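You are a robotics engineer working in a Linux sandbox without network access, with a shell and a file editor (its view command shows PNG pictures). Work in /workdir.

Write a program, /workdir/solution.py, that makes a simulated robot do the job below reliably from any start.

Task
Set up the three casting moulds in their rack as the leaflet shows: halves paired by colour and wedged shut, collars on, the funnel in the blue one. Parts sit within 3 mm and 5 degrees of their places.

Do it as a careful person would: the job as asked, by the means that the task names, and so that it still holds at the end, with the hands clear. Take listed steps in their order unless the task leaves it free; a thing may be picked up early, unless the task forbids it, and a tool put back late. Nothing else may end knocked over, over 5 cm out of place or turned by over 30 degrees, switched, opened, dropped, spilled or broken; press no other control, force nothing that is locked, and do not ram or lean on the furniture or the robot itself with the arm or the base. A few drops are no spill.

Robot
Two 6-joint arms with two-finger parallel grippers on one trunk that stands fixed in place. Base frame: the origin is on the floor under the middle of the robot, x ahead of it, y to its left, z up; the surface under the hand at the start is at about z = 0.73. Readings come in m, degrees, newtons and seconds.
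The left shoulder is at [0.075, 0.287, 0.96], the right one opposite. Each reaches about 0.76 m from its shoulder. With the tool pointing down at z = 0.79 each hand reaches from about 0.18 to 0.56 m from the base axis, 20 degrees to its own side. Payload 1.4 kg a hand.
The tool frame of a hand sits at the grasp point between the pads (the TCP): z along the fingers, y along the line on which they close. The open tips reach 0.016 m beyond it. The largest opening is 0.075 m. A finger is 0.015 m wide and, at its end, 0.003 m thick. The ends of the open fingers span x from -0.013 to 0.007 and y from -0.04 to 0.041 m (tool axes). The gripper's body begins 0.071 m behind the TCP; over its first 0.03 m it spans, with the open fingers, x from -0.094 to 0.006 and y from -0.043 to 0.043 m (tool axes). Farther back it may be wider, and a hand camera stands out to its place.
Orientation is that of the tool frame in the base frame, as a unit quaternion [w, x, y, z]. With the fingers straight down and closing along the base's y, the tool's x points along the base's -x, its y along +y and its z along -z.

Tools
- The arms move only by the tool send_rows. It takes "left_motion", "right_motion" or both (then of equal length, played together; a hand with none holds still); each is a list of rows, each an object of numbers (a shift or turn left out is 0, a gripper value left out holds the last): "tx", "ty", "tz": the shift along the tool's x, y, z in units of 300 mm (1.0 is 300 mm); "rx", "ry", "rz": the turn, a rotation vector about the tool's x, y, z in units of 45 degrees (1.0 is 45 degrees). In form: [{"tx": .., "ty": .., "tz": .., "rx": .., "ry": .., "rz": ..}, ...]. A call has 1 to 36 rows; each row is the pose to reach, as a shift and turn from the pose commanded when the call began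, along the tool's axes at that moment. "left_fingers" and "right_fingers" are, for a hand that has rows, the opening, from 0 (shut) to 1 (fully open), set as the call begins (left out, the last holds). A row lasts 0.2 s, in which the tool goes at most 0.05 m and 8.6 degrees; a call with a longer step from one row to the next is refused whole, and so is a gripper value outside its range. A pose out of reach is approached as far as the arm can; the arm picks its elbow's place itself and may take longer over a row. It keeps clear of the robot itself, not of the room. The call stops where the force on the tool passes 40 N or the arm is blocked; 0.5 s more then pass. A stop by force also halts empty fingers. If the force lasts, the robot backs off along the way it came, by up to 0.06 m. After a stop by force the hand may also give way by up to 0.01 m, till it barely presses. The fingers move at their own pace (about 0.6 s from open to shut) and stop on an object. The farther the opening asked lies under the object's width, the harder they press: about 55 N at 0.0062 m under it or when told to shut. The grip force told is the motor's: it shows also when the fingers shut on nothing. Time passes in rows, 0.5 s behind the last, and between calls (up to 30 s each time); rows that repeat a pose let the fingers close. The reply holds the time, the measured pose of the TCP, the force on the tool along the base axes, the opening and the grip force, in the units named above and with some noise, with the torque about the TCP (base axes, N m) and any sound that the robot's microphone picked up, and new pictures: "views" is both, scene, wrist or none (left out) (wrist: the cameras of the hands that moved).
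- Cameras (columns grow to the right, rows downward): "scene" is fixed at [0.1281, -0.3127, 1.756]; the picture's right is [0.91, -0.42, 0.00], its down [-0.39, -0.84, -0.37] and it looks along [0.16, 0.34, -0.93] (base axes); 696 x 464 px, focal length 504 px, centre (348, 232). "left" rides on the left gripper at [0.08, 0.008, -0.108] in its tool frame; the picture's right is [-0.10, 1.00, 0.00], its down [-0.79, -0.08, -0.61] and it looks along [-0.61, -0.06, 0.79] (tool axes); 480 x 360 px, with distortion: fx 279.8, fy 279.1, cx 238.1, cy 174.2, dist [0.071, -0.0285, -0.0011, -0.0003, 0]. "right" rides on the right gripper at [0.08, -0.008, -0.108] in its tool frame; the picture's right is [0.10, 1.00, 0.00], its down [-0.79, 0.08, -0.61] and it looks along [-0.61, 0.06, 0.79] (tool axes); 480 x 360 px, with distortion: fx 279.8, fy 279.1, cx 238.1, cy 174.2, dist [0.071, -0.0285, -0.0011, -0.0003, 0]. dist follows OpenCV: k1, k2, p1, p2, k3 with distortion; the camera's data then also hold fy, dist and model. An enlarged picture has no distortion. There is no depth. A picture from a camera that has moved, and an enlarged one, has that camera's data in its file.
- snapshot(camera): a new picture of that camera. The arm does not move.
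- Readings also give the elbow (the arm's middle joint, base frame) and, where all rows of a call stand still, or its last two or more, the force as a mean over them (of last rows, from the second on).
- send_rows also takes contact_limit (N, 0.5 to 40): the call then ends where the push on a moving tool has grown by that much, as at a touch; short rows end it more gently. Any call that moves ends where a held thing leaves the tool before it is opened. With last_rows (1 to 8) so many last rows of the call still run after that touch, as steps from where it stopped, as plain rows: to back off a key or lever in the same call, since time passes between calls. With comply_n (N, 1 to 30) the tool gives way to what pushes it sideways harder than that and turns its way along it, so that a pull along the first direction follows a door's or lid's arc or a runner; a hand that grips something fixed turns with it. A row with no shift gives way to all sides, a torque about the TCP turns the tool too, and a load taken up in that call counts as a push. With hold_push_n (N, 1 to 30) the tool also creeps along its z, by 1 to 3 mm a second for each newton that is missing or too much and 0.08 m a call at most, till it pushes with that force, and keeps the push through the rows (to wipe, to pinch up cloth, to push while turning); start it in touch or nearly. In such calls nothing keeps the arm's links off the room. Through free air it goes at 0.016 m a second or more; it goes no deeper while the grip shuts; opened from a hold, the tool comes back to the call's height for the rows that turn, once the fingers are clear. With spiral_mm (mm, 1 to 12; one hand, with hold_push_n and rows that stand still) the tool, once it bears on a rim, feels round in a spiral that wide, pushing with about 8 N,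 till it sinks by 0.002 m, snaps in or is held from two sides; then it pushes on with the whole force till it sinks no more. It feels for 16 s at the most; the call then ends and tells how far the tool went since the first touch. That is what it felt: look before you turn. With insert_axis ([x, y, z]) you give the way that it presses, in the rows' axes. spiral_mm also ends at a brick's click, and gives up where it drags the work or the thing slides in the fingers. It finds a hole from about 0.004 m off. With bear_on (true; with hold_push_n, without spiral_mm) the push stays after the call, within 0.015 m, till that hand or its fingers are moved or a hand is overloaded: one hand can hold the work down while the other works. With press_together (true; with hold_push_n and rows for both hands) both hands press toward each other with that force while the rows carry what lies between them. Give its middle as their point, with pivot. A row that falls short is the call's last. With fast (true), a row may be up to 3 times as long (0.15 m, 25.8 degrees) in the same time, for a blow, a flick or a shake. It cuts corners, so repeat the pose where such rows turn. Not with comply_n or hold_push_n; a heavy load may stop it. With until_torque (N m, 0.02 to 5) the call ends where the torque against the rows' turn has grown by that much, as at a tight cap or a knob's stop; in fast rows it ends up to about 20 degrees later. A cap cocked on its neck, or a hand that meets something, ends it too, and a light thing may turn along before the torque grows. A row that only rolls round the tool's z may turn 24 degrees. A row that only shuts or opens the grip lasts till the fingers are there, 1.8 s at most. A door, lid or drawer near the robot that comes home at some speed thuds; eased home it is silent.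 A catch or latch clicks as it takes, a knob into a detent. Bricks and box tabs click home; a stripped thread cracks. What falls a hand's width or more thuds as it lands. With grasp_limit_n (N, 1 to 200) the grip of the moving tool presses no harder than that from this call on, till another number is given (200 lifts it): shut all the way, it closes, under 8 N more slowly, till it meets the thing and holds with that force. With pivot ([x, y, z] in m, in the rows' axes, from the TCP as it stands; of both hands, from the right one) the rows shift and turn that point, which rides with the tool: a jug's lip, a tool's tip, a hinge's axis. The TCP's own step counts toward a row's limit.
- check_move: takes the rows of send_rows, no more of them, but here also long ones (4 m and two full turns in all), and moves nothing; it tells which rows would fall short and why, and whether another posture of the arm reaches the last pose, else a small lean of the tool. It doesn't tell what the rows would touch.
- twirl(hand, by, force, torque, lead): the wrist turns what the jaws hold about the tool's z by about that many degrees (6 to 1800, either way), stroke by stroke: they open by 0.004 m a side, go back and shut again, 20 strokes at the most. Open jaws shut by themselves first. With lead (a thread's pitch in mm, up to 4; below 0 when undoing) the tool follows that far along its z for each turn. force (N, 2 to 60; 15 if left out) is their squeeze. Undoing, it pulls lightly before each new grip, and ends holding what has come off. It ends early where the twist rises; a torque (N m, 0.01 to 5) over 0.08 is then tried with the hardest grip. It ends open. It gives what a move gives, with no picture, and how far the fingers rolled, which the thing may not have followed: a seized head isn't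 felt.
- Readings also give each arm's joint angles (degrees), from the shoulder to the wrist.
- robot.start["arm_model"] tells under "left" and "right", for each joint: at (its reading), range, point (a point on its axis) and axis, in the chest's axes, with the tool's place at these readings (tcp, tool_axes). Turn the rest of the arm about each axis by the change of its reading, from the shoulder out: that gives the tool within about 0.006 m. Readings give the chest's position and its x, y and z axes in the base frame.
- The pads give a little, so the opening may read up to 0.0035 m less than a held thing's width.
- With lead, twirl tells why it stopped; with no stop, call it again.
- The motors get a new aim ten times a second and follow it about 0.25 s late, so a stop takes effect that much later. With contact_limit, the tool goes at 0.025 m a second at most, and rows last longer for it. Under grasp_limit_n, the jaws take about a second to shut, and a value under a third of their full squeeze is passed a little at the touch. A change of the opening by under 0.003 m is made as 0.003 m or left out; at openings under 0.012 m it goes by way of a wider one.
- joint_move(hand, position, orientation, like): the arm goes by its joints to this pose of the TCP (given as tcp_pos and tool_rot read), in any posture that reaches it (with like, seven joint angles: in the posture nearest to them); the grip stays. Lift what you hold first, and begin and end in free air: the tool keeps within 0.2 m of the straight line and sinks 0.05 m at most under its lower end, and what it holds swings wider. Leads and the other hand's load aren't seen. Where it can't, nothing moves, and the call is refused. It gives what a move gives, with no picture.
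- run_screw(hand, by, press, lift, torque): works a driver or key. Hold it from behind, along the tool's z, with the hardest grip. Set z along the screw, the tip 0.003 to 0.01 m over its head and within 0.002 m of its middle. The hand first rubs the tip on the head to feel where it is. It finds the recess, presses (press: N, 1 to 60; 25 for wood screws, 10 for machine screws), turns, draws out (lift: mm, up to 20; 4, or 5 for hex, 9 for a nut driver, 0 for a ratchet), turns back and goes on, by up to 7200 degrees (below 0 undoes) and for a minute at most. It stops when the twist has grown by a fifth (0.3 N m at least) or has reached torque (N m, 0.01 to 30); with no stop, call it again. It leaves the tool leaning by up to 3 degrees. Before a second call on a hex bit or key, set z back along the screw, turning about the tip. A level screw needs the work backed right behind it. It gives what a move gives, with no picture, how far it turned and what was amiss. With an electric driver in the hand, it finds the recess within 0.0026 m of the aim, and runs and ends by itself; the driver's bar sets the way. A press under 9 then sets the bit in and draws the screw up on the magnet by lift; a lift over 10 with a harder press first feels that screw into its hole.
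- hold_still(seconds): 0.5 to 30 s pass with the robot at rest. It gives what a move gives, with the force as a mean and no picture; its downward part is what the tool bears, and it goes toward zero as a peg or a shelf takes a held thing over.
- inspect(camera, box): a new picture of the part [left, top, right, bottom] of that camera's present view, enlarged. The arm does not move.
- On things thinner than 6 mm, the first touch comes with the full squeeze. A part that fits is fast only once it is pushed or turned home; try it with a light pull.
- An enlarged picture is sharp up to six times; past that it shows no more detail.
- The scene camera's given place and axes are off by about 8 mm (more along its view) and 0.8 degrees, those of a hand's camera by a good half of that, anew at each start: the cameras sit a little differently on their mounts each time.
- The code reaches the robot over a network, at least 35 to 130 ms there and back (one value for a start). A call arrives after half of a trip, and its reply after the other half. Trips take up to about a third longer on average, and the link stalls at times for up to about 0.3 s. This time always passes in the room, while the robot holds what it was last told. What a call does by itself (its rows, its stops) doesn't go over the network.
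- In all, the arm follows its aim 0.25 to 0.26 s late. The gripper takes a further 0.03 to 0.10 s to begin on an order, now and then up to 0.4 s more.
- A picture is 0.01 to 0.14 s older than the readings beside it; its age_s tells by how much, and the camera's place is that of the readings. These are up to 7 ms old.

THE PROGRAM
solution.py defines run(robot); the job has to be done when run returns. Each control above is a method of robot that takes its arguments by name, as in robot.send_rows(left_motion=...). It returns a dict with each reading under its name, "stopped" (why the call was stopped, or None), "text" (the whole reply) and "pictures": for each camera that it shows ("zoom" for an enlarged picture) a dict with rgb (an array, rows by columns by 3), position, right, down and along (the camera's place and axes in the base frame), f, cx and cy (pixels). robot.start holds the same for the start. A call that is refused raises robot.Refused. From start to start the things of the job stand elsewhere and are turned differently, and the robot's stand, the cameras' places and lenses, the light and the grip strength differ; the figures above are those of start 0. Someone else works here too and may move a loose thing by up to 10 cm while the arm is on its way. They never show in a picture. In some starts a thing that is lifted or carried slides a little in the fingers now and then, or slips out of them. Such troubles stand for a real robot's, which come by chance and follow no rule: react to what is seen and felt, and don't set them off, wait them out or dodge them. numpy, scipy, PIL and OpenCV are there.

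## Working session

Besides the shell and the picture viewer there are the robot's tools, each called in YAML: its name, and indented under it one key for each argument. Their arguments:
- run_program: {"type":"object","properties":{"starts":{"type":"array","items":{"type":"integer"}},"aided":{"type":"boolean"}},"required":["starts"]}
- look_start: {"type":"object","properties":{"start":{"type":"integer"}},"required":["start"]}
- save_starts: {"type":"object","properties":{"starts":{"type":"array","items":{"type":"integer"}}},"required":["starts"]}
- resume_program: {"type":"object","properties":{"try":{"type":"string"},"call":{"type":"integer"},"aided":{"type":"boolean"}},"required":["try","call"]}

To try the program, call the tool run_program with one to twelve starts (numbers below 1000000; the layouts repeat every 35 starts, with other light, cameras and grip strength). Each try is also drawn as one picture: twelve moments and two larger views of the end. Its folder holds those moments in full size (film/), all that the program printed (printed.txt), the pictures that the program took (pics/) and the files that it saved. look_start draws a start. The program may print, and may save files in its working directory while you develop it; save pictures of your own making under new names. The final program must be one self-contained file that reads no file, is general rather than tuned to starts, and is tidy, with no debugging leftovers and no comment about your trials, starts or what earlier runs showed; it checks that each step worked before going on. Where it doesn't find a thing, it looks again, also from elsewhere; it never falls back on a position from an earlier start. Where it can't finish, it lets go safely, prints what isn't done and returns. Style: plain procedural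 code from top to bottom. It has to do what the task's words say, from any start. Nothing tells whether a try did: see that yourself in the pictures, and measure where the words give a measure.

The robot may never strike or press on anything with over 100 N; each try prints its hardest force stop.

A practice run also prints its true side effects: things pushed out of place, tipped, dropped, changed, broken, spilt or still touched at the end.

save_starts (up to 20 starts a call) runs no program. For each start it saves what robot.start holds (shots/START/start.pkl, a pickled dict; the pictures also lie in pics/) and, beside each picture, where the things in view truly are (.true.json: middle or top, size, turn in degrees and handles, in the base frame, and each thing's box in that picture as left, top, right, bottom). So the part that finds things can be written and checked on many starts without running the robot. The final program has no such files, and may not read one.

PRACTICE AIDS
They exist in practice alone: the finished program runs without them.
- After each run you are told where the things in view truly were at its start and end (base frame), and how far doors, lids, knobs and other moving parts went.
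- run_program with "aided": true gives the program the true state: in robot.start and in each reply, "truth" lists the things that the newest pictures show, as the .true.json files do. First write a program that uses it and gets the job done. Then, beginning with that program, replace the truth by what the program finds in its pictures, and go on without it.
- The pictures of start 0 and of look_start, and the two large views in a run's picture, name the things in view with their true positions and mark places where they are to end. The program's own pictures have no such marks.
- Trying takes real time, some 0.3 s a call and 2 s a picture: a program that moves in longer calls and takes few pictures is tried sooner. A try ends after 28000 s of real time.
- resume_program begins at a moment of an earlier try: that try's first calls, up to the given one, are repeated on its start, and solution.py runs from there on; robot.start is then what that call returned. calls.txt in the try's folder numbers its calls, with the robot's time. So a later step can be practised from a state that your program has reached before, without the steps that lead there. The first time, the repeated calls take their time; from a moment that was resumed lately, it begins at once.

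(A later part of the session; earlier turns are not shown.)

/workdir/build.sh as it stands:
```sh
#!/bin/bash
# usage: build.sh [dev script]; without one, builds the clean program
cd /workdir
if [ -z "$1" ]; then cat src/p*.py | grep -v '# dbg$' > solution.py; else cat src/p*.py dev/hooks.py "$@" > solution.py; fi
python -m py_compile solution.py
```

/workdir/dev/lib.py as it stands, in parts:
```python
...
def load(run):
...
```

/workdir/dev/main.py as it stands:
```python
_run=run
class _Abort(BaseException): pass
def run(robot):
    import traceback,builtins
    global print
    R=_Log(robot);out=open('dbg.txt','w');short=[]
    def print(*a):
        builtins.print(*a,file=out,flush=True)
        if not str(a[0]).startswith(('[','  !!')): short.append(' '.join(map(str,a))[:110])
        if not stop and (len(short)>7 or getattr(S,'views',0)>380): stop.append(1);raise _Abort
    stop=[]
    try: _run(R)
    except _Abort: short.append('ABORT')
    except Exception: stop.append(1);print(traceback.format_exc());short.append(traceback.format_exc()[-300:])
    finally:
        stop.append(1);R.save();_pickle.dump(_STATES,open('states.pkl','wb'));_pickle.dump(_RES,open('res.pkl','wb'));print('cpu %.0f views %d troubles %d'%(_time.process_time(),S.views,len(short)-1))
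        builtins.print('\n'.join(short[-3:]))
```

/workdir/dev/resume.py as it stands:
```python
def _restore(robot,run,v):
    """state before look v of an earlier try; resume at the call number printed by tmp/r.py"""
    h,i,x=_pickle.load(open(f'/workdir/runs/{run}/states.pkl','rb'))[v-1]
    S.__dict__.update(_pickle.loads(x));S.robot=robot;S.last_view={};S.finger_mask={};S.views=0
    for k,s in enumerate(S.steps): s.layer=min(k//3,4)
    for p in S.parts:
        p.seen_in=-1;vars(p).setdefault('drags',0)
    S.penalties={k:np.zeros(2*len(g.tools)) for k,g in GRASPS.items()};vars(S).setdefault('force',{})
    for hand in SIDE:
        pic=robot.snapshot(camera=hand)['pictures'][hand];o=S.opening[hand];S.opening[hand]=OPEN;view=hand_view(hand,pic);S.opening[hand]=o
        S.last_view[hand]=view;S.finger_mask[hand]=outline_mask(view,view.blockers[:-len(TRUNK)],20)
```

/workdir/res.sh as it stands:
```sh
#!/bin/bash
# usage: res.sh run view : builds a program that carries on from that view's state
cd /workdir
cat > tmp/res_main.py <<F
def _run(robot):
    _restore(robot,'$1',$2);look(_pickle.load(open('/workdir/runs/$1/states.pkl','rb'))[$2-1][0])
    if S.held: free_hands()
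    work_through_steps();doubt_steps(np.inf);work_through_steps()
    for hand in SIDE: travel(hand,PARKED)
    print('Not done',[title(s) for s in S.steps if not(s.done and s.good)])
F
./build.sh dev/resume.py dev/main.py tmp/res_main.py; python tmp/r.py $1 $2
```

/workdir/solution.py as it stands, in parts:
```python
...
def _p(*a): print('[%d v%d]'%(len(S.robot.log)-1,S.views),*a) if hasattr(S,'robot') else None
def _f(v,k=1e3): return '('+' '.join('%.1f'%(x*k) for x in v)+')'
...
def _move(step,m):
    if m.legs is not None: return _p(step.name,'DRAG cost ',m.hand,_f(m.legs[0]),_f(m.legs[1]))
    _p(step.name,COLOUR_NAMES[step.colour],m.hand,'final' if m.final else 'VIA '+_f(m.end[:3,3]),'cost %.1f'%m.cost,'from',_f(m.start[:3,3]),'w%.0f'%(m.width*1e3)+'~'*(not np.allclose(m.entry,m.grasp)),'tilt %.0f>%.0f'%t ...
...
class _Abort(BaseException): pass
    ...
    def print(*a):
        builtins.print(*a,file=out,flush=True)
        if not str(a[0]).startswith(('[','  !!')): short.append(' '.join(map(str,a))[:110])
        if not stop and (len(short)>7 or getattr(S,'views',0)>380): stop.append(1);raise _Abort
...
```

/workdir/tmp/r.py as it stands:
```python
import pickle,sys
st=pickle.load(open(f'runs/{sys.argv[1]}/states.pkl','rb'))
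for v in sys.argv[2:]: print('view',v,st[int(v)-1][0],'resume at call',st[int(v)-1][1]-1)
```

```bash
cd /workdir && grep -n "DRAG" dev/*.py | cut -c1-80; python - <<'E'
import glob
for f in glob.glob('dev/*.py'):
    s=open(f).read();t=s.replace("_p(step.name,'DRAG cost ',m.hand,_f(m.legs[0]),_f(m.legs[1]))","_p(step.name,'DRAG','push' if m.pushed else 'draw',m.hand,*map(_f,m.legs))")
    if s!=t: open(f,'w').write(t);print(f)
E
./res.sh 027_start86 96; grep -n "DRAG" solution.py
```

```text
dev/hooks.py:47:    if m.legs is not None: return _p(step.name,'DRAG cost ',m.ha
dev/hooks.py
view 96 left resume at call 313
2274:    if m.legs is not None: return _p(step.name,'DRAG','push' if m.pushed else 'draw',m.hand,*map(_f,m.legs))
```

resume_program:
  try: "027_start86"
  call: 313
  aided: true

```text
start 86: the program ran to its end; ended at 873 s after 263 calls; force stops 0; side effects: none; picture: runs/030_start86/film.png
truly, at the start (base frame, m): blue-striped mould half middle [0.356, 0.574, 0.784], turned -94.0 degrees; blue-striped mould half middle [0.355, -0.176, 0.784], turned -14.0 degrees; wooden wedge middle [0.224, 0.326, 0.746], turned 98.0 degrees; pouring collar middle [0.297, 0.511, 0.755], turned 105.0 degrees; green-striped mould half middle [0.265, 0.582, 0.784], turned -89.0 degrees; green-striped mould half middle [0.247, -0.109, 0.784], turned 113.0 degrees; wooden wedge middle [0.206, 0.18, 0.777], turned -90.0 degrees; pouring collar middle [0.298, 0.402, 0.755], turned 86.0 degrees; yellow-striped mould half middle [0.41, 0.449, 0.784], turned 112.0 degrees; yellow-striped mould half middle [0.472, 0.224, 0.784], turned -63.0 degrees; wooden wedge middle [0.206, 0.105, 0.777], turned -90.0 degrees; pouring collar middle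 [0.267, 0.038, 0.755], turned 114.0 degrees; slip funnel middle [0.25, -0.185, 0.773], turned -90.0 degrees; casting rack middle [0.369, 0.18, 0.777], turned -90.0 degrees; casting mould board middle [0.325, 0.18, 0.748], turned -90.0 degrees; casting mould leaflet middle [0.632, 0.27, 0.863], turned -89.0 degrees
truly, at the end (base frame, m): blue-striped mould half middle [0.388, 0.28, 0.804], turned -90.0 degrees; blue-striped mould half middle [0.363, 0.28, 0.804], turned 90.0 degrees; wooden wedge middle [0.338, 0.08, 0.8], turned -90.0 degrees; pouring collar middle [0.375, 0.181, 0.852], turned 162.0 degrees; green-striped mould half middle [0.388, 0.18, 0.804], turned -90.0 degrees; green-striped mould half middle [0.363, 0.18, 0.804], turned 90.0 degrees; wooden wedge middle [0.338, 0.18, 0.8], turned -90.0 degrees; pouring collar middle [0.376, 0.28, 0.852], turned 145.0 degrees; yellow-striped mould half middle [0.363, 0.08, 0.804], turned 90.0 degrees; yellow-striped mould half middle [0.388, 0.081, 0.804], turned -90.0 degrees; wooden wedge middle [0.338, 0.28, 0.8], turned -90.0 degrees; pouring collar middle [0.375, 0.08, 0.852], turned 68.0 degrees; slip funnel middle [0.376, 0.28, 0.875], turned 7.0 degrees
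Not done []
cpu 67 views 73 troubles 0
```

```bash
cd /workdir; head -34 runs/030_start86/dbg.txt | cut -c1-150; python - <<'E'
import pickle
log=pickle.load(open('runs/030_start86/log.pkl','rb'));last=None
for i,(n,k,m,a) in enumerate(log[:120]):
    for t in m.get('truth') or []:
        if 'wedge' in t['name'] and t['centre'][2]<.76 and t['centre']!=last: last=t['centre'];print(i,last,t['yaw'],end='; ')
E
```

```text
[3 v1]   CHECK wedge g (-0.2 -1.2 -0.8) (0.3 -0.1 -0.2) e0.43 u0.43 s0.70 n48 TRUE (-0.5 0.0 -2.0) 1
[3 v1] wedge DRAG draw left (0.0 0.0 0.0) (0.0 60.0 0.0)
[10 v2]   pressed 1.2192595928944838 res (-0.5 -1.2 1.2) F [-0.7, -1.6, 1.5]
[11 v2]   pressed 1.0860557370468982 res (-0.8 0.2 -0.1) F [-1.2, -2.2, 2.5]
[12 v2]   pressed -0.13171300273029374 res (0.2 2.9 -1.2) F [-1.3, -1.5, 2.7]
[13 v2]   pressed -3.4320194940458126 res (1.1 5.5 -3.3) F [-2.8, -3.0, 1.8]
[21 v5] wedge DRAG push left (-21.0 126.2 0.0)
[28 v6]   pressed 0.042644230169641695 res (1.1 -0.4 0.5) F [1.4, -1.2, -0.8]
[29 v6]   pressed -0.2397472938562295 res (-0.0 -1.0 0.2) F [0.8, -1.0, -1.7]
[30 v6]   pressed -0.5566995591986812 res (0.9 -0.9 -0.1) F [1.3, -0.7, 0.8]
[31 v6]   pressed -0.0263906795703317 res (0.6 -1.9 0.4) F [1.6, -2.8, -0.3]
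[32 v6]   pressed -0.9222731939946271 res (0.3 -0.6 -0.4) F [0.8, -1.0, -0.2]
[33 v6]   pressed -0.4593462446212948 res (-0.2 -0.5 0.0) F [1.7, -1.3, -2.0]
[34 v6]   pressed -1.0441644504950442 res (0.6 -1.8 -0.6) F [-0.3, -1.4, 0.0]
[35 v6]   pressed -0.5182118177310402 res (1.2 -0.3 -0.0) F [0.4, -0.9, -1.4]
[36 v6]   pressed -0.7240609691273603 res (-0.3 0.3 -0.2) F [-1.2, -0.3, 2.0]
[42 v8] wedge yellow left VIA (29.8 -76.7 111.9) cost 15.6 from (-203.4 281.6 7.4) w40 tilt 15>15
[44 v9]   pick 0.035 seen 0.82 (-0.4 0.3 1.0) 0.1deg gap 6.9
[47 v10]   pick 0.0 seen 0.80 (-1.5 0.2 1.9) 0.2deg gap 7.8
[51 v10]   grip 39.4 of 40.0, 28N res (-0.1 -2.1 0.3)
[59 v13]   lined 0.8deg (-0.1 1.0 -0.2) res (-0.2 -1.4 0.6) held 0.76 n64 bench
[62 v14]   lowered 1.0deg (-1.9 0.5 -3.4) res (1.7 0.4 5.0) F [0.3, -0.7, 3.0] held 0.80
[67 v15] wedge yellow right VIA (-155.5 -75.0 0.0) cost 9.7 from (32.3 -77.0 112.0) w40 tilt 81>0
[70 v16]   pick 0.035 seen 0.88 (2.3 -0.1 2.2) 1.0deg gap 7.0
[73 v17]   pick 0.0 seen 0.77 (0.5 -0.9 1.3) 0.9deg gap 6.3
[77 v17]   grip 39.0 of 40.0, 29N res (0.5 0.1 0.2)
[85 v20]   lined 0.9deg (-1.7 1.9 0.4) res (-0.5 -1.0 0.3) held 0.87 n62 bench
[87 v21]   lined 0.4deg (-0.4 -0.0 -3.0) res (0.4 -0.2 1.2) held 0.86 n68 bench
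[91 v22]   lowered 0.7deg (-2.4 -0.9 -2.2) res (0.3 0.9 6.6) F [-1.7, -3.7, 4.6] held 0.00
[96 v23] wedge yellow left final cost 2.2 from (-154.5 -74.6 0.6) w40 tilt 0>0
[99 v24]   pick 0.035 seen 0.64 (2.1 -1.0 -2.3) 0.7deg gap 14.6
[102 v25]   pick 0.0 UNSEEN (0.7 -0.6 -0.3) 0.2deg gap 16.6
[106 v25]   grip 39.4 of 40.0, 29N res (0.8 1.3 0.4)
[114 v28]   lined 0.2deg (1.4 -0.2 -1.0) res (-0.6 0.0 0.2) held 0.85 n73 bench
0 [0.224, 0.326, 0.746] 98.0; 10 [0.226, 0.335, 0.746] 98.0; 11 [0.229, 0.345, 0.746] 102.0; 12 [0.23, 0.353, 0.746] 104.0; 28 [0.229, 0.36, 0.746] 104.0; 29 [0.225, 0.373, 0.746] 104.0; 30 [0.221, 0.387, 0.746] 104.0; 31 [0.218, 0.399, 0.746] 104.0; 32 [0.214, 0.414, 0.746] 105.0; 33 [0.21, 0.428, 0.746] 104.0; 34 [0.207, 0.44, 0.746] 104.0; 35 [0.203, 0.455, 0.746] 105.0; 36 [0.199, 0.469, 0.746] 105.0; 50 [0.199, 0.468, 0.746] 104.0; 
```

```bash
cd /workdir && cp -r src tmp/src_030 && python -c "import black" ; python -c "import pyflakes"; python -c "import autopep8"; ./build.sh; for n in 110 120 130; do awk -v n=$n 'length>n' solution.py | wc -l; done; awk 'length>120 {print FILENAME":"FNR": "$0}' src/p*.py | grep -v "# dbg" | cut -c5-; python - <<'E'
import ast,re,collections
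s=open('/workdir/solution.py').read();t=ast.parse(s)
names=[n.name for n in t.body if isinstance(n,(ast.FunctionDef,ast.ClassDef))]+[x.id for n in t.body if isinstance(n,ast.Assign) for tg in n.targets for x in ast.walk(tg) if isinstance(x,ast.Name)]
print('unused',[n for n in names if len(re.findall(r'\b'+n+r'\b',s))<2])
for f in t.body:
    if isinstance(f,ast.FunctionDef):
        st={x.id for x in ast.walk(f) if isinstance(x,ast.Name) and isinstance(x.ctx,ast.Store)}|{a.arg for a in f.args.args}
        ld={x.id for x in ast.walk(f) if isinstance(x,ast.Name) and isinstance(x.ctx,ast.Load)}
        if st-ld-{'_'}: print(f.name,st-ld-{'_'})
        if st&set(names): print('shadow',f.name,st&set(names))
print('nodoc',[f.name for f in t.body if isinstance(f,ast.FunctionDef) and not ast.get_docstring(f) and f.end_lineno-f.lineno>7])
E
```

```text
156
79
31
p1_frames.py:132:     angles = [-side * swing, shoulder, elbow, pitch - shoulder - elbow + np.pi / 2, side * yaw + np.pi / 2, -side * roll]
p2_shapes.py:107:     return np.vstack([edge((0.014, *a), (0.014, *b), (1, 0, 0), (1, 0, 0), (PLAIN, PLAIN), 0.002, FACE_ON) for a, b in lines])
p2_shapes.py:144:     inner = (edges[:, 2] > 0.0235) & (edges[:, 2] < 0.055) & (edges[:, 14] == ALWAYS) & (np.hypot(edges[:, 0], edges[:, 1]) < 0.027)
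p2_shapes.py:167:     segment = solid([(r * np.cos(a), r * np.sin(a), z) for r in (0.01, 0.02) for a in np.radians((0, 30, 60)) for z in (0, 0.021)])
p2_shapes.py:180:                    (-0.0092, -0.0225, 0.0079, 0.005), (-0.0212, -0.0301, 0.0089, 0.0073), (-0.0322, -0.0372, 0.0097, 0.0113),
p2_shapes.py:201:             solids.append(solid([(x + np.sign(x) * 0.001, side * (opening / 2 + y), z + 0.001) for z, back, front, thick in sections
p2_shapes.py:218:     balls += [(0.09 + x, y, -0.119 + z, 0.012) for x, z in ((0.012, 0), (-0.012, 0), (0, 0.012), (0, -0.012)) for y in (-0.014, 0.014)]
p2_shapes.py:226: TRUNK = [prism(rectangle(-0.09, 0.163, 0.6, 0.865), -0.433, 0.433), prism(rectangle(-0.09, 0.15, 0.865, 0.893), -0.42, 0.42),
p3_vision.py:104:     return SimpleNamespace(points=points, pixels=pixels, normals=along[:, ::-1] * (1, -1), share=len(points) / max(1, shows.sum()),
p3_vision.py:163:     tints = [colour_at(view, colour, sides[own & (seen.colours == colour)]).mean() for colour in np.unique(seen.colours[own])
p3_vision.py:166:     return SimpleNamespace(pose=pose, score=support * min(1.0, 0.25 + tint), support=support, weakest=weakest, tint=tint,
p3_vision.py:183:         edges = [cv2.dilate((strength * ramp(np.cos(direction - k * np.pi / 4), 0.3, 0.85)).astype(np.float32), np.ones((2, 2)), anchor=(0, 0))
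p3_vision.py:185:         view.features = np.stack([cv2.copyMakeBorder(cv2.GaussianBlur(layer, (0, 0), 1.2), *[64] * 4, cv2.BORDER_CONSTANT)
p3_vision.py:219:     return sorted([(middles[i], stats[i, 4]) for i in range(1, count) if stats[i, 4] >= smallest], key=lambda item: -item[1])
p4_motion.py:63:         count = max(24 * length(moves[:, 3:]).max() / step, 24 * np.degrees(length(moves[:, :3]).max()) / min(8.0, 400 * step),
p4_motion.py:70:         rows = [dict(zip(("rx", "ry", "rz", "tx", "ty", "tz"), map(float, move / np.repeat((np.pi / 4, 0.3), 3)))) for move in moves]
p4_motion.py:84:     levers = (tool_at(hand, q[..., None, :] + 0.01 * np.eye(6)) - tool_at(hand, q)[..., None, :, :])[..., :3, 3] / np.radians(0.01)
p4_motion.py:207:     between = start + S.random.rand(80, 1).round(1) * (goal - start) + S.random.randn(80, 6) * (10, 12, 12, 10, 8, 15) - (0, 12, 0, 0, 0, 0)
p4_motion.py:208:     drawn_in = [end + (OVERVIEW - end) * (0, 1, 1, 1, 1, 0) * part for end in (start, goal) for part in (0.15, 0.3, 0.6, 1)]
p4_motion.py:242:     for end in [way for part in (1, 0.5) for way in (tool @ shift(z=-distance * part), shift(z=distance * part) @ tool)]:
p5_seeing.py:32:     fits = [fit_shape(view, fingers, pose, belief([0.4] * 3, [0.005] * 3), reaches=(12, 8, 5, 3, 2, 2), expected=np.eye(4))
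p5_seeing.py:86:             q, seen, weights = (np.array([getattr(sighting, name) for sighting in own]) for name in ("q", "bench", "weight"))
p5_seeing.py:98:                                        bench=inverse(view.camera) @ fit.pose, weight=np.linalg.inv(np.linalg.cholesky(spread))))
p5_seeing.py:119:             S.bench = SimpleNamespace(kind="bench", pose=shift(*fit.pose[:2, 3], S.table - TABLE_Z) @ turn("z", heading(fit.pose)))
p5_seeing.py:178:     ledges += [(MOULD_Z, (FRONT_X, BACK_X, y - 0.029, y + 0.029)) for colour, y in SLOTS.items() if step_of("back half", colour).part]
p5_seeing.py:179:     spots = [place_of(inverse(S.bench.pose), point_on_level(view, pixel, S.bench.pose[2, 3] + level + 0.015)) for level, _ in ledges]
p5_seeing.py:180:     return [(level, box) for (level, box), spot in zip(ledges, spots) if (abs(spot[:2] - np.mean([box[::2], box[1::2]], 0))
p5_seeing.py:181:                                                                            < np.subtract(box[1::2], box[::2]) / 2 + 0.02).all()]
p5_seeing.py:197:     level = max([fit_shape(view, form, resting(view, form, pose, grounds), LEVEL, blockers) for pose in starts], key=evidence, default=NO_FIT)
p5_seeing.py:199:         leaning = max([fit_shape(view, form, pose, LEANING, blockers, (10, 8, 5, 5, 3, 2, 2)) for pose in starts], key=evidence)
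p5_seeing.py:215:             (view.colours[BROWN] > 0.6, ["wedge"]), ((view.colours[WHITE] > 0.5) & (palest > 1.22 * ground + 8), ["collar", "half"])]
p5_seeing.py:245:     merits = np.array([0.0 if can_rest(kind, fit.pose @ twin) or not can_rest(kind, fit.pose) else -99 for twin in SHAPES[kind].twins])
p5_seeing.py:247:     return SimpleNamespace(kind=kind, pose=fit.pose, spread=spread, merits=merits, eyes=[], votes=dict.fromkeys(SLOTS, 0.0),
p5_seeing.py:261:     alike = known.kind == rival.kind and any(length(change[:3]) < 0.1 and length(change[3:]) < 0.005 for change in changes)
p5_seeing.py:269:     labels = [moved_solid(S.bench.pose, prism(rectangle(-0.056, -0.04, 0.031, 0.062), y - 0.025, y + 0.025)) for y in SLOTS.values()]
p5_seeing.py:270:     matched = [SimpleNamespace(kind=part.kind, pose=part.fit.pose) for part in S.parts if part.seen_in == view.number and part.fit.score > 0.7]
p5_seeing.py:278:             if known[int(pixel[1]), int(pixel[0])] or not on_table or not 0.006 < np.sqrt(area) * distance / view.focal[0] < 0.12:
p5_seeing.py:282:             fit, prior, kind = max([search_part(view, kind, pixel, solids, grounds) for kind in kinds for grounds in choices],
p5_seeing.py:300:     extra = [shift(*directions[:, 2] * np.sqrt(sizes[2]) * side) @ expected for side in (-1, 1, 2) if sizes[2] > 0.006 ** 2]
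p5_seeing.py:301:     starts = [expected] + [pose for _, pose in slide_shape(view, form, np.array([expected] + extra), reach, blockers, 2)]
p5_seeing.py:302:     return max([fit_shape(view, form, pose, prior, blockers, (6, 4, 3, 2, 2), expected) for pose in starts], key=evidence)
p5_seeing.py:316:     seen = edges_in_view(view, form, drift @ part.pose, in_the_way(view, view.blockers + surroundings(part), form, part.pose))
p5_seeing.py:317:     if len(seen.points) < 20 or seen.share < (0.2 if part.step else 0.45) or length(middle_of(part) - view.camera[:3, 3]) > 0.6:
p5_seeing.py:415:         tools = turn("z", draw(-150, 150, count)) @ turn("y", draw(-55, 25, count) * draw(0, 1, count)) @ turn("x", draw(-20, 20, count)) @ DOWN
p5_seeing.py:420:         q = q[(joint_room(as_read(hand, q)) > 6) & (sights[:, 2] < -0.45) & (abs(place_of(on_bench(tools), (0, 0, 0))[:, 1]) < 0.45)]
p6_planning.py:8: ANY_LEAN = (turn("z", np.arange(0, 360, 15))[:, None, None] @ turn("x", (-15, 0, 15))[:, None] @ TIPS_DOWN).reshape(-1, 4, 4)
p6_planning.py:30:                 end_on = ramp(abs(sights[:, 0] + 0.08 * sights[:, 2]), 0.35, 0.2) * (abs(sights[:, 2]) > 0.9) * (kind == "wedge")
p6_planning.py:38:         (ACROSS, 0.058, [(0, 0, 0.066, 0), (-0.005, 0, 0.07, 0.1), (0, 0, 0.045, 0.3), (-0.01, 0, 0.081, 1.5), (0.01, 0, 0.081, 1.5)]),
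p6_planning.py:40:                           ((0.021, 0.07, 2), (0.021, 0.045, 2), (0.023, 0.08, 2.5), (0.023, 0.08, 2.5), (0.027, 0.08, 8), (0.027, 0.08, 8))])]),
p6_planning.py:78:         for lift, back, play in ((0, 0, 1), (0, SHORT_RUN, 1), (SHORT_RUN, 0, 0), (0, 0, 0), (0, STANDOFF, 1), (STANDOFF, 0, 0)):
p6_planning.py:85:             cost, room, gap = cost + 0.7 * ~fine, np.where(fine, np.minimum(room, rooms), room), np.where(fine, np.minimum(gap, gaps), gap)
p6_planning.py:106:     spots, chosen = np.array([(x, y, 0.02) for x in np.arange(-0.16, 0.09, 0.01) for y in np.arange(-0.37, 0.38, 0.01)]), []
p6_planning.py:107:     room = ball_gaps(transform(S.bench.pose, spots)[:, None], 0.0, things_on_board(part), 0.07) - 0.01 * abs(spots[:, 1])
p6_planning.py:124:     holders = {"wedge": [shift(HOLDER_X, y) @ turn("z", yaw) @ shift(0.0038) for y in (-0.075, 0, 0.075) for yaw in (0, 180)],
p6_planning.py:126:     tops = [shift(JOINT_X, y, MOULD_Z) @ turn("z", yaw) @ shift(*rest[:2, 2] * 0.003) @ rest for colour, y in SLOTS.items()
p6_planning.py:127:             for yaw in range(0, 360, 15) for rest in form.rests[1:3] if part.kind == "wedge" and step_of("front half", colour).done]
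p6_planning.py:130:                           ([S.bench.pose @ pose for pose in tops], solids_of([x for x in S.parts if x is not part and x.kind != "half"]))):
p6_planning.py:132:         places += [SimpleNamespace(poses=same_poses(part.kind, pose), costs=ramp(gap, 0.025, 0.01) + 0.5 * (pose[2, 2] < 0.99))
p6_planning.py:153:     first, taken = np.concatenate([best_access(SimpleNamespace(tools=tools, widths=grasps.widths), [source], solids, least_gap)
p6_planning.py:169:     return SimpleNamespace(part=part, cost=(first + to_go)[i], hand=hand, number=i, grasp=grasps.tools[grasp], width=grasps.widths[grasp],
p6_planning.py:170:                            entry=ways_in[way_in[i], grasp], start=on_bench(source.poses[int(taken[way_in[i], i])]), end=on_bench(end),
p6_planning.py:179:         costs += 20 * ramp(np.array([length(place.poses[0, :3, 3] - middle_of(keep_free)) for place in places]), 0.28, 0.1)
p6_planning.py:188:         q = joints_for(hand, shift(z=np.array([-0.004, 0.03, 0.06]))[:, None, None] @ shift(*np.transpose(spots))[:, None] @ leans)
p6_planning.py:191:         costs = ramp(room, 14, 2) + 3 * ramp(gaps, 0.006, 0) - 4 * leans[:, 2, 2] ** 2 + 0.002 * joint_distance(q[2, 0], joints_now(hand))
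p6_planning.py:225:     outline = transform(wedge.pose, [(-0.004, y, z) for y in np.linspace(-0.02, 0.02, 5) for z in np.linspace(0, 0.07, 8)])
p6_planning.py:231:     drawn, pushed = unit(ways) @ uphill > least_rise, (unit(ways) @ uphill < -0.96) | (abs(unit(ways) @ sideways) > 0.96)
p6_planning.py:250:             return SimpleNamespace(part=wedge, hand=touch[0], lean=touch[1], legs=legs, pushed=bool(push), way=ways[end])
p6_planning.py:262:             for layer, (name, kind, x, z, yaw) in enumerate(rows) for colour, y in SLOTS.items() if kind != "funnel" or colour == BLUE]
p6_planning.py:292:     return [part for part in loose if colour_of(part) == step.colour] + (unnamed if len(named) < 2 and len(unnamed) == 1 else [])
p6_planning.py:297:     room = transform(S.bench.pose @ shift(z=np.array([0.005, 0.03])) @ step.pose, outer_points(step.kind)).reshape(-1, 3)
p6_planning.py:312:             costs += [min(plan_move(part, goal_of(step_of("front half", step.colour))).cost, 20) for part in parts[::-1]]
p6_planning.py:316:             lies = part.kind == "wedge" and abs(part.pose[2, 0]) > 0.97 and abs(on_bench(part.pose)[2, 3] - 0.004) < 0.009
p7_handling.py:205:     return min(arm_gaps(move.hand, q, move.width + play, obstacles(move.part)) for play in (-0.002, opening_for(move.width) - move.width))
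p7_handling.py:221:     angles, shifts = ((5, 1.5, 1.5), (0.0015, 0.003, 0.005)) if part.kind == "wedge" and part.step else ([2.5] * 3, [0.0025] * 3)
p7_handling.py:326: LIMITS = {"back half": (0.004, 0.003, 0.004, 6), "front half": (0.004, 0.003, 0.004, 6), "loose wedge": (0.008, 0.0022, 0.04, 6),
p7_handling.py:327:           "wedge": (0.0035, 0.0027, 0.004, 4.5), "collar": (0.003, 0.003, 0.003, 4.5), "funnel": (0.0025, 0.0025, 0.0035, 4.5)}
p7_handling.py:388:         if step.part and not step.firm and min(length(tool_now(hand)[:3, 3] - middle_of(step.part)) for hand in SIDE) < reach:
p7_handling.py:424:                       mount_support=dict.fromkeys(SIDE, 0.0), aim_known=dict.fromkeys(SIDE, False), finger_mask={}, last_view={},
p7_handling.py:449:     near = [other for other in S.parts if not other.step and any(length(middle_of(other) - middle_of(part)) < 0.08 for part in parts)]
unused []
travel {'attempt'}
look_at {'gain'}
shadow best_access {'place'}
shadow any_wayside {'place'}
lower_into_seat {'angle'}
shadow place {'sink'}
nodoc ['lathe_edges', 'project', 'hidden', 'take_readings', 'start_state', 'work_through_steps', 'run']Traceback (most recent call last):
  File "<string>", line 1, in <module>
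    import black
ModuleNotFoundError: No module named 'black'
Traceback (most recent call last):
  File "<string>", line 1, in <module>
    import pyflakes
ModuleNotFoundError: No module named 'pyflakes'
Traceback (most recent call last):
  File "<string>", line 1, in <module>
    import autopep8
ModuleNotFoundError: No module named 'autopep8'
```

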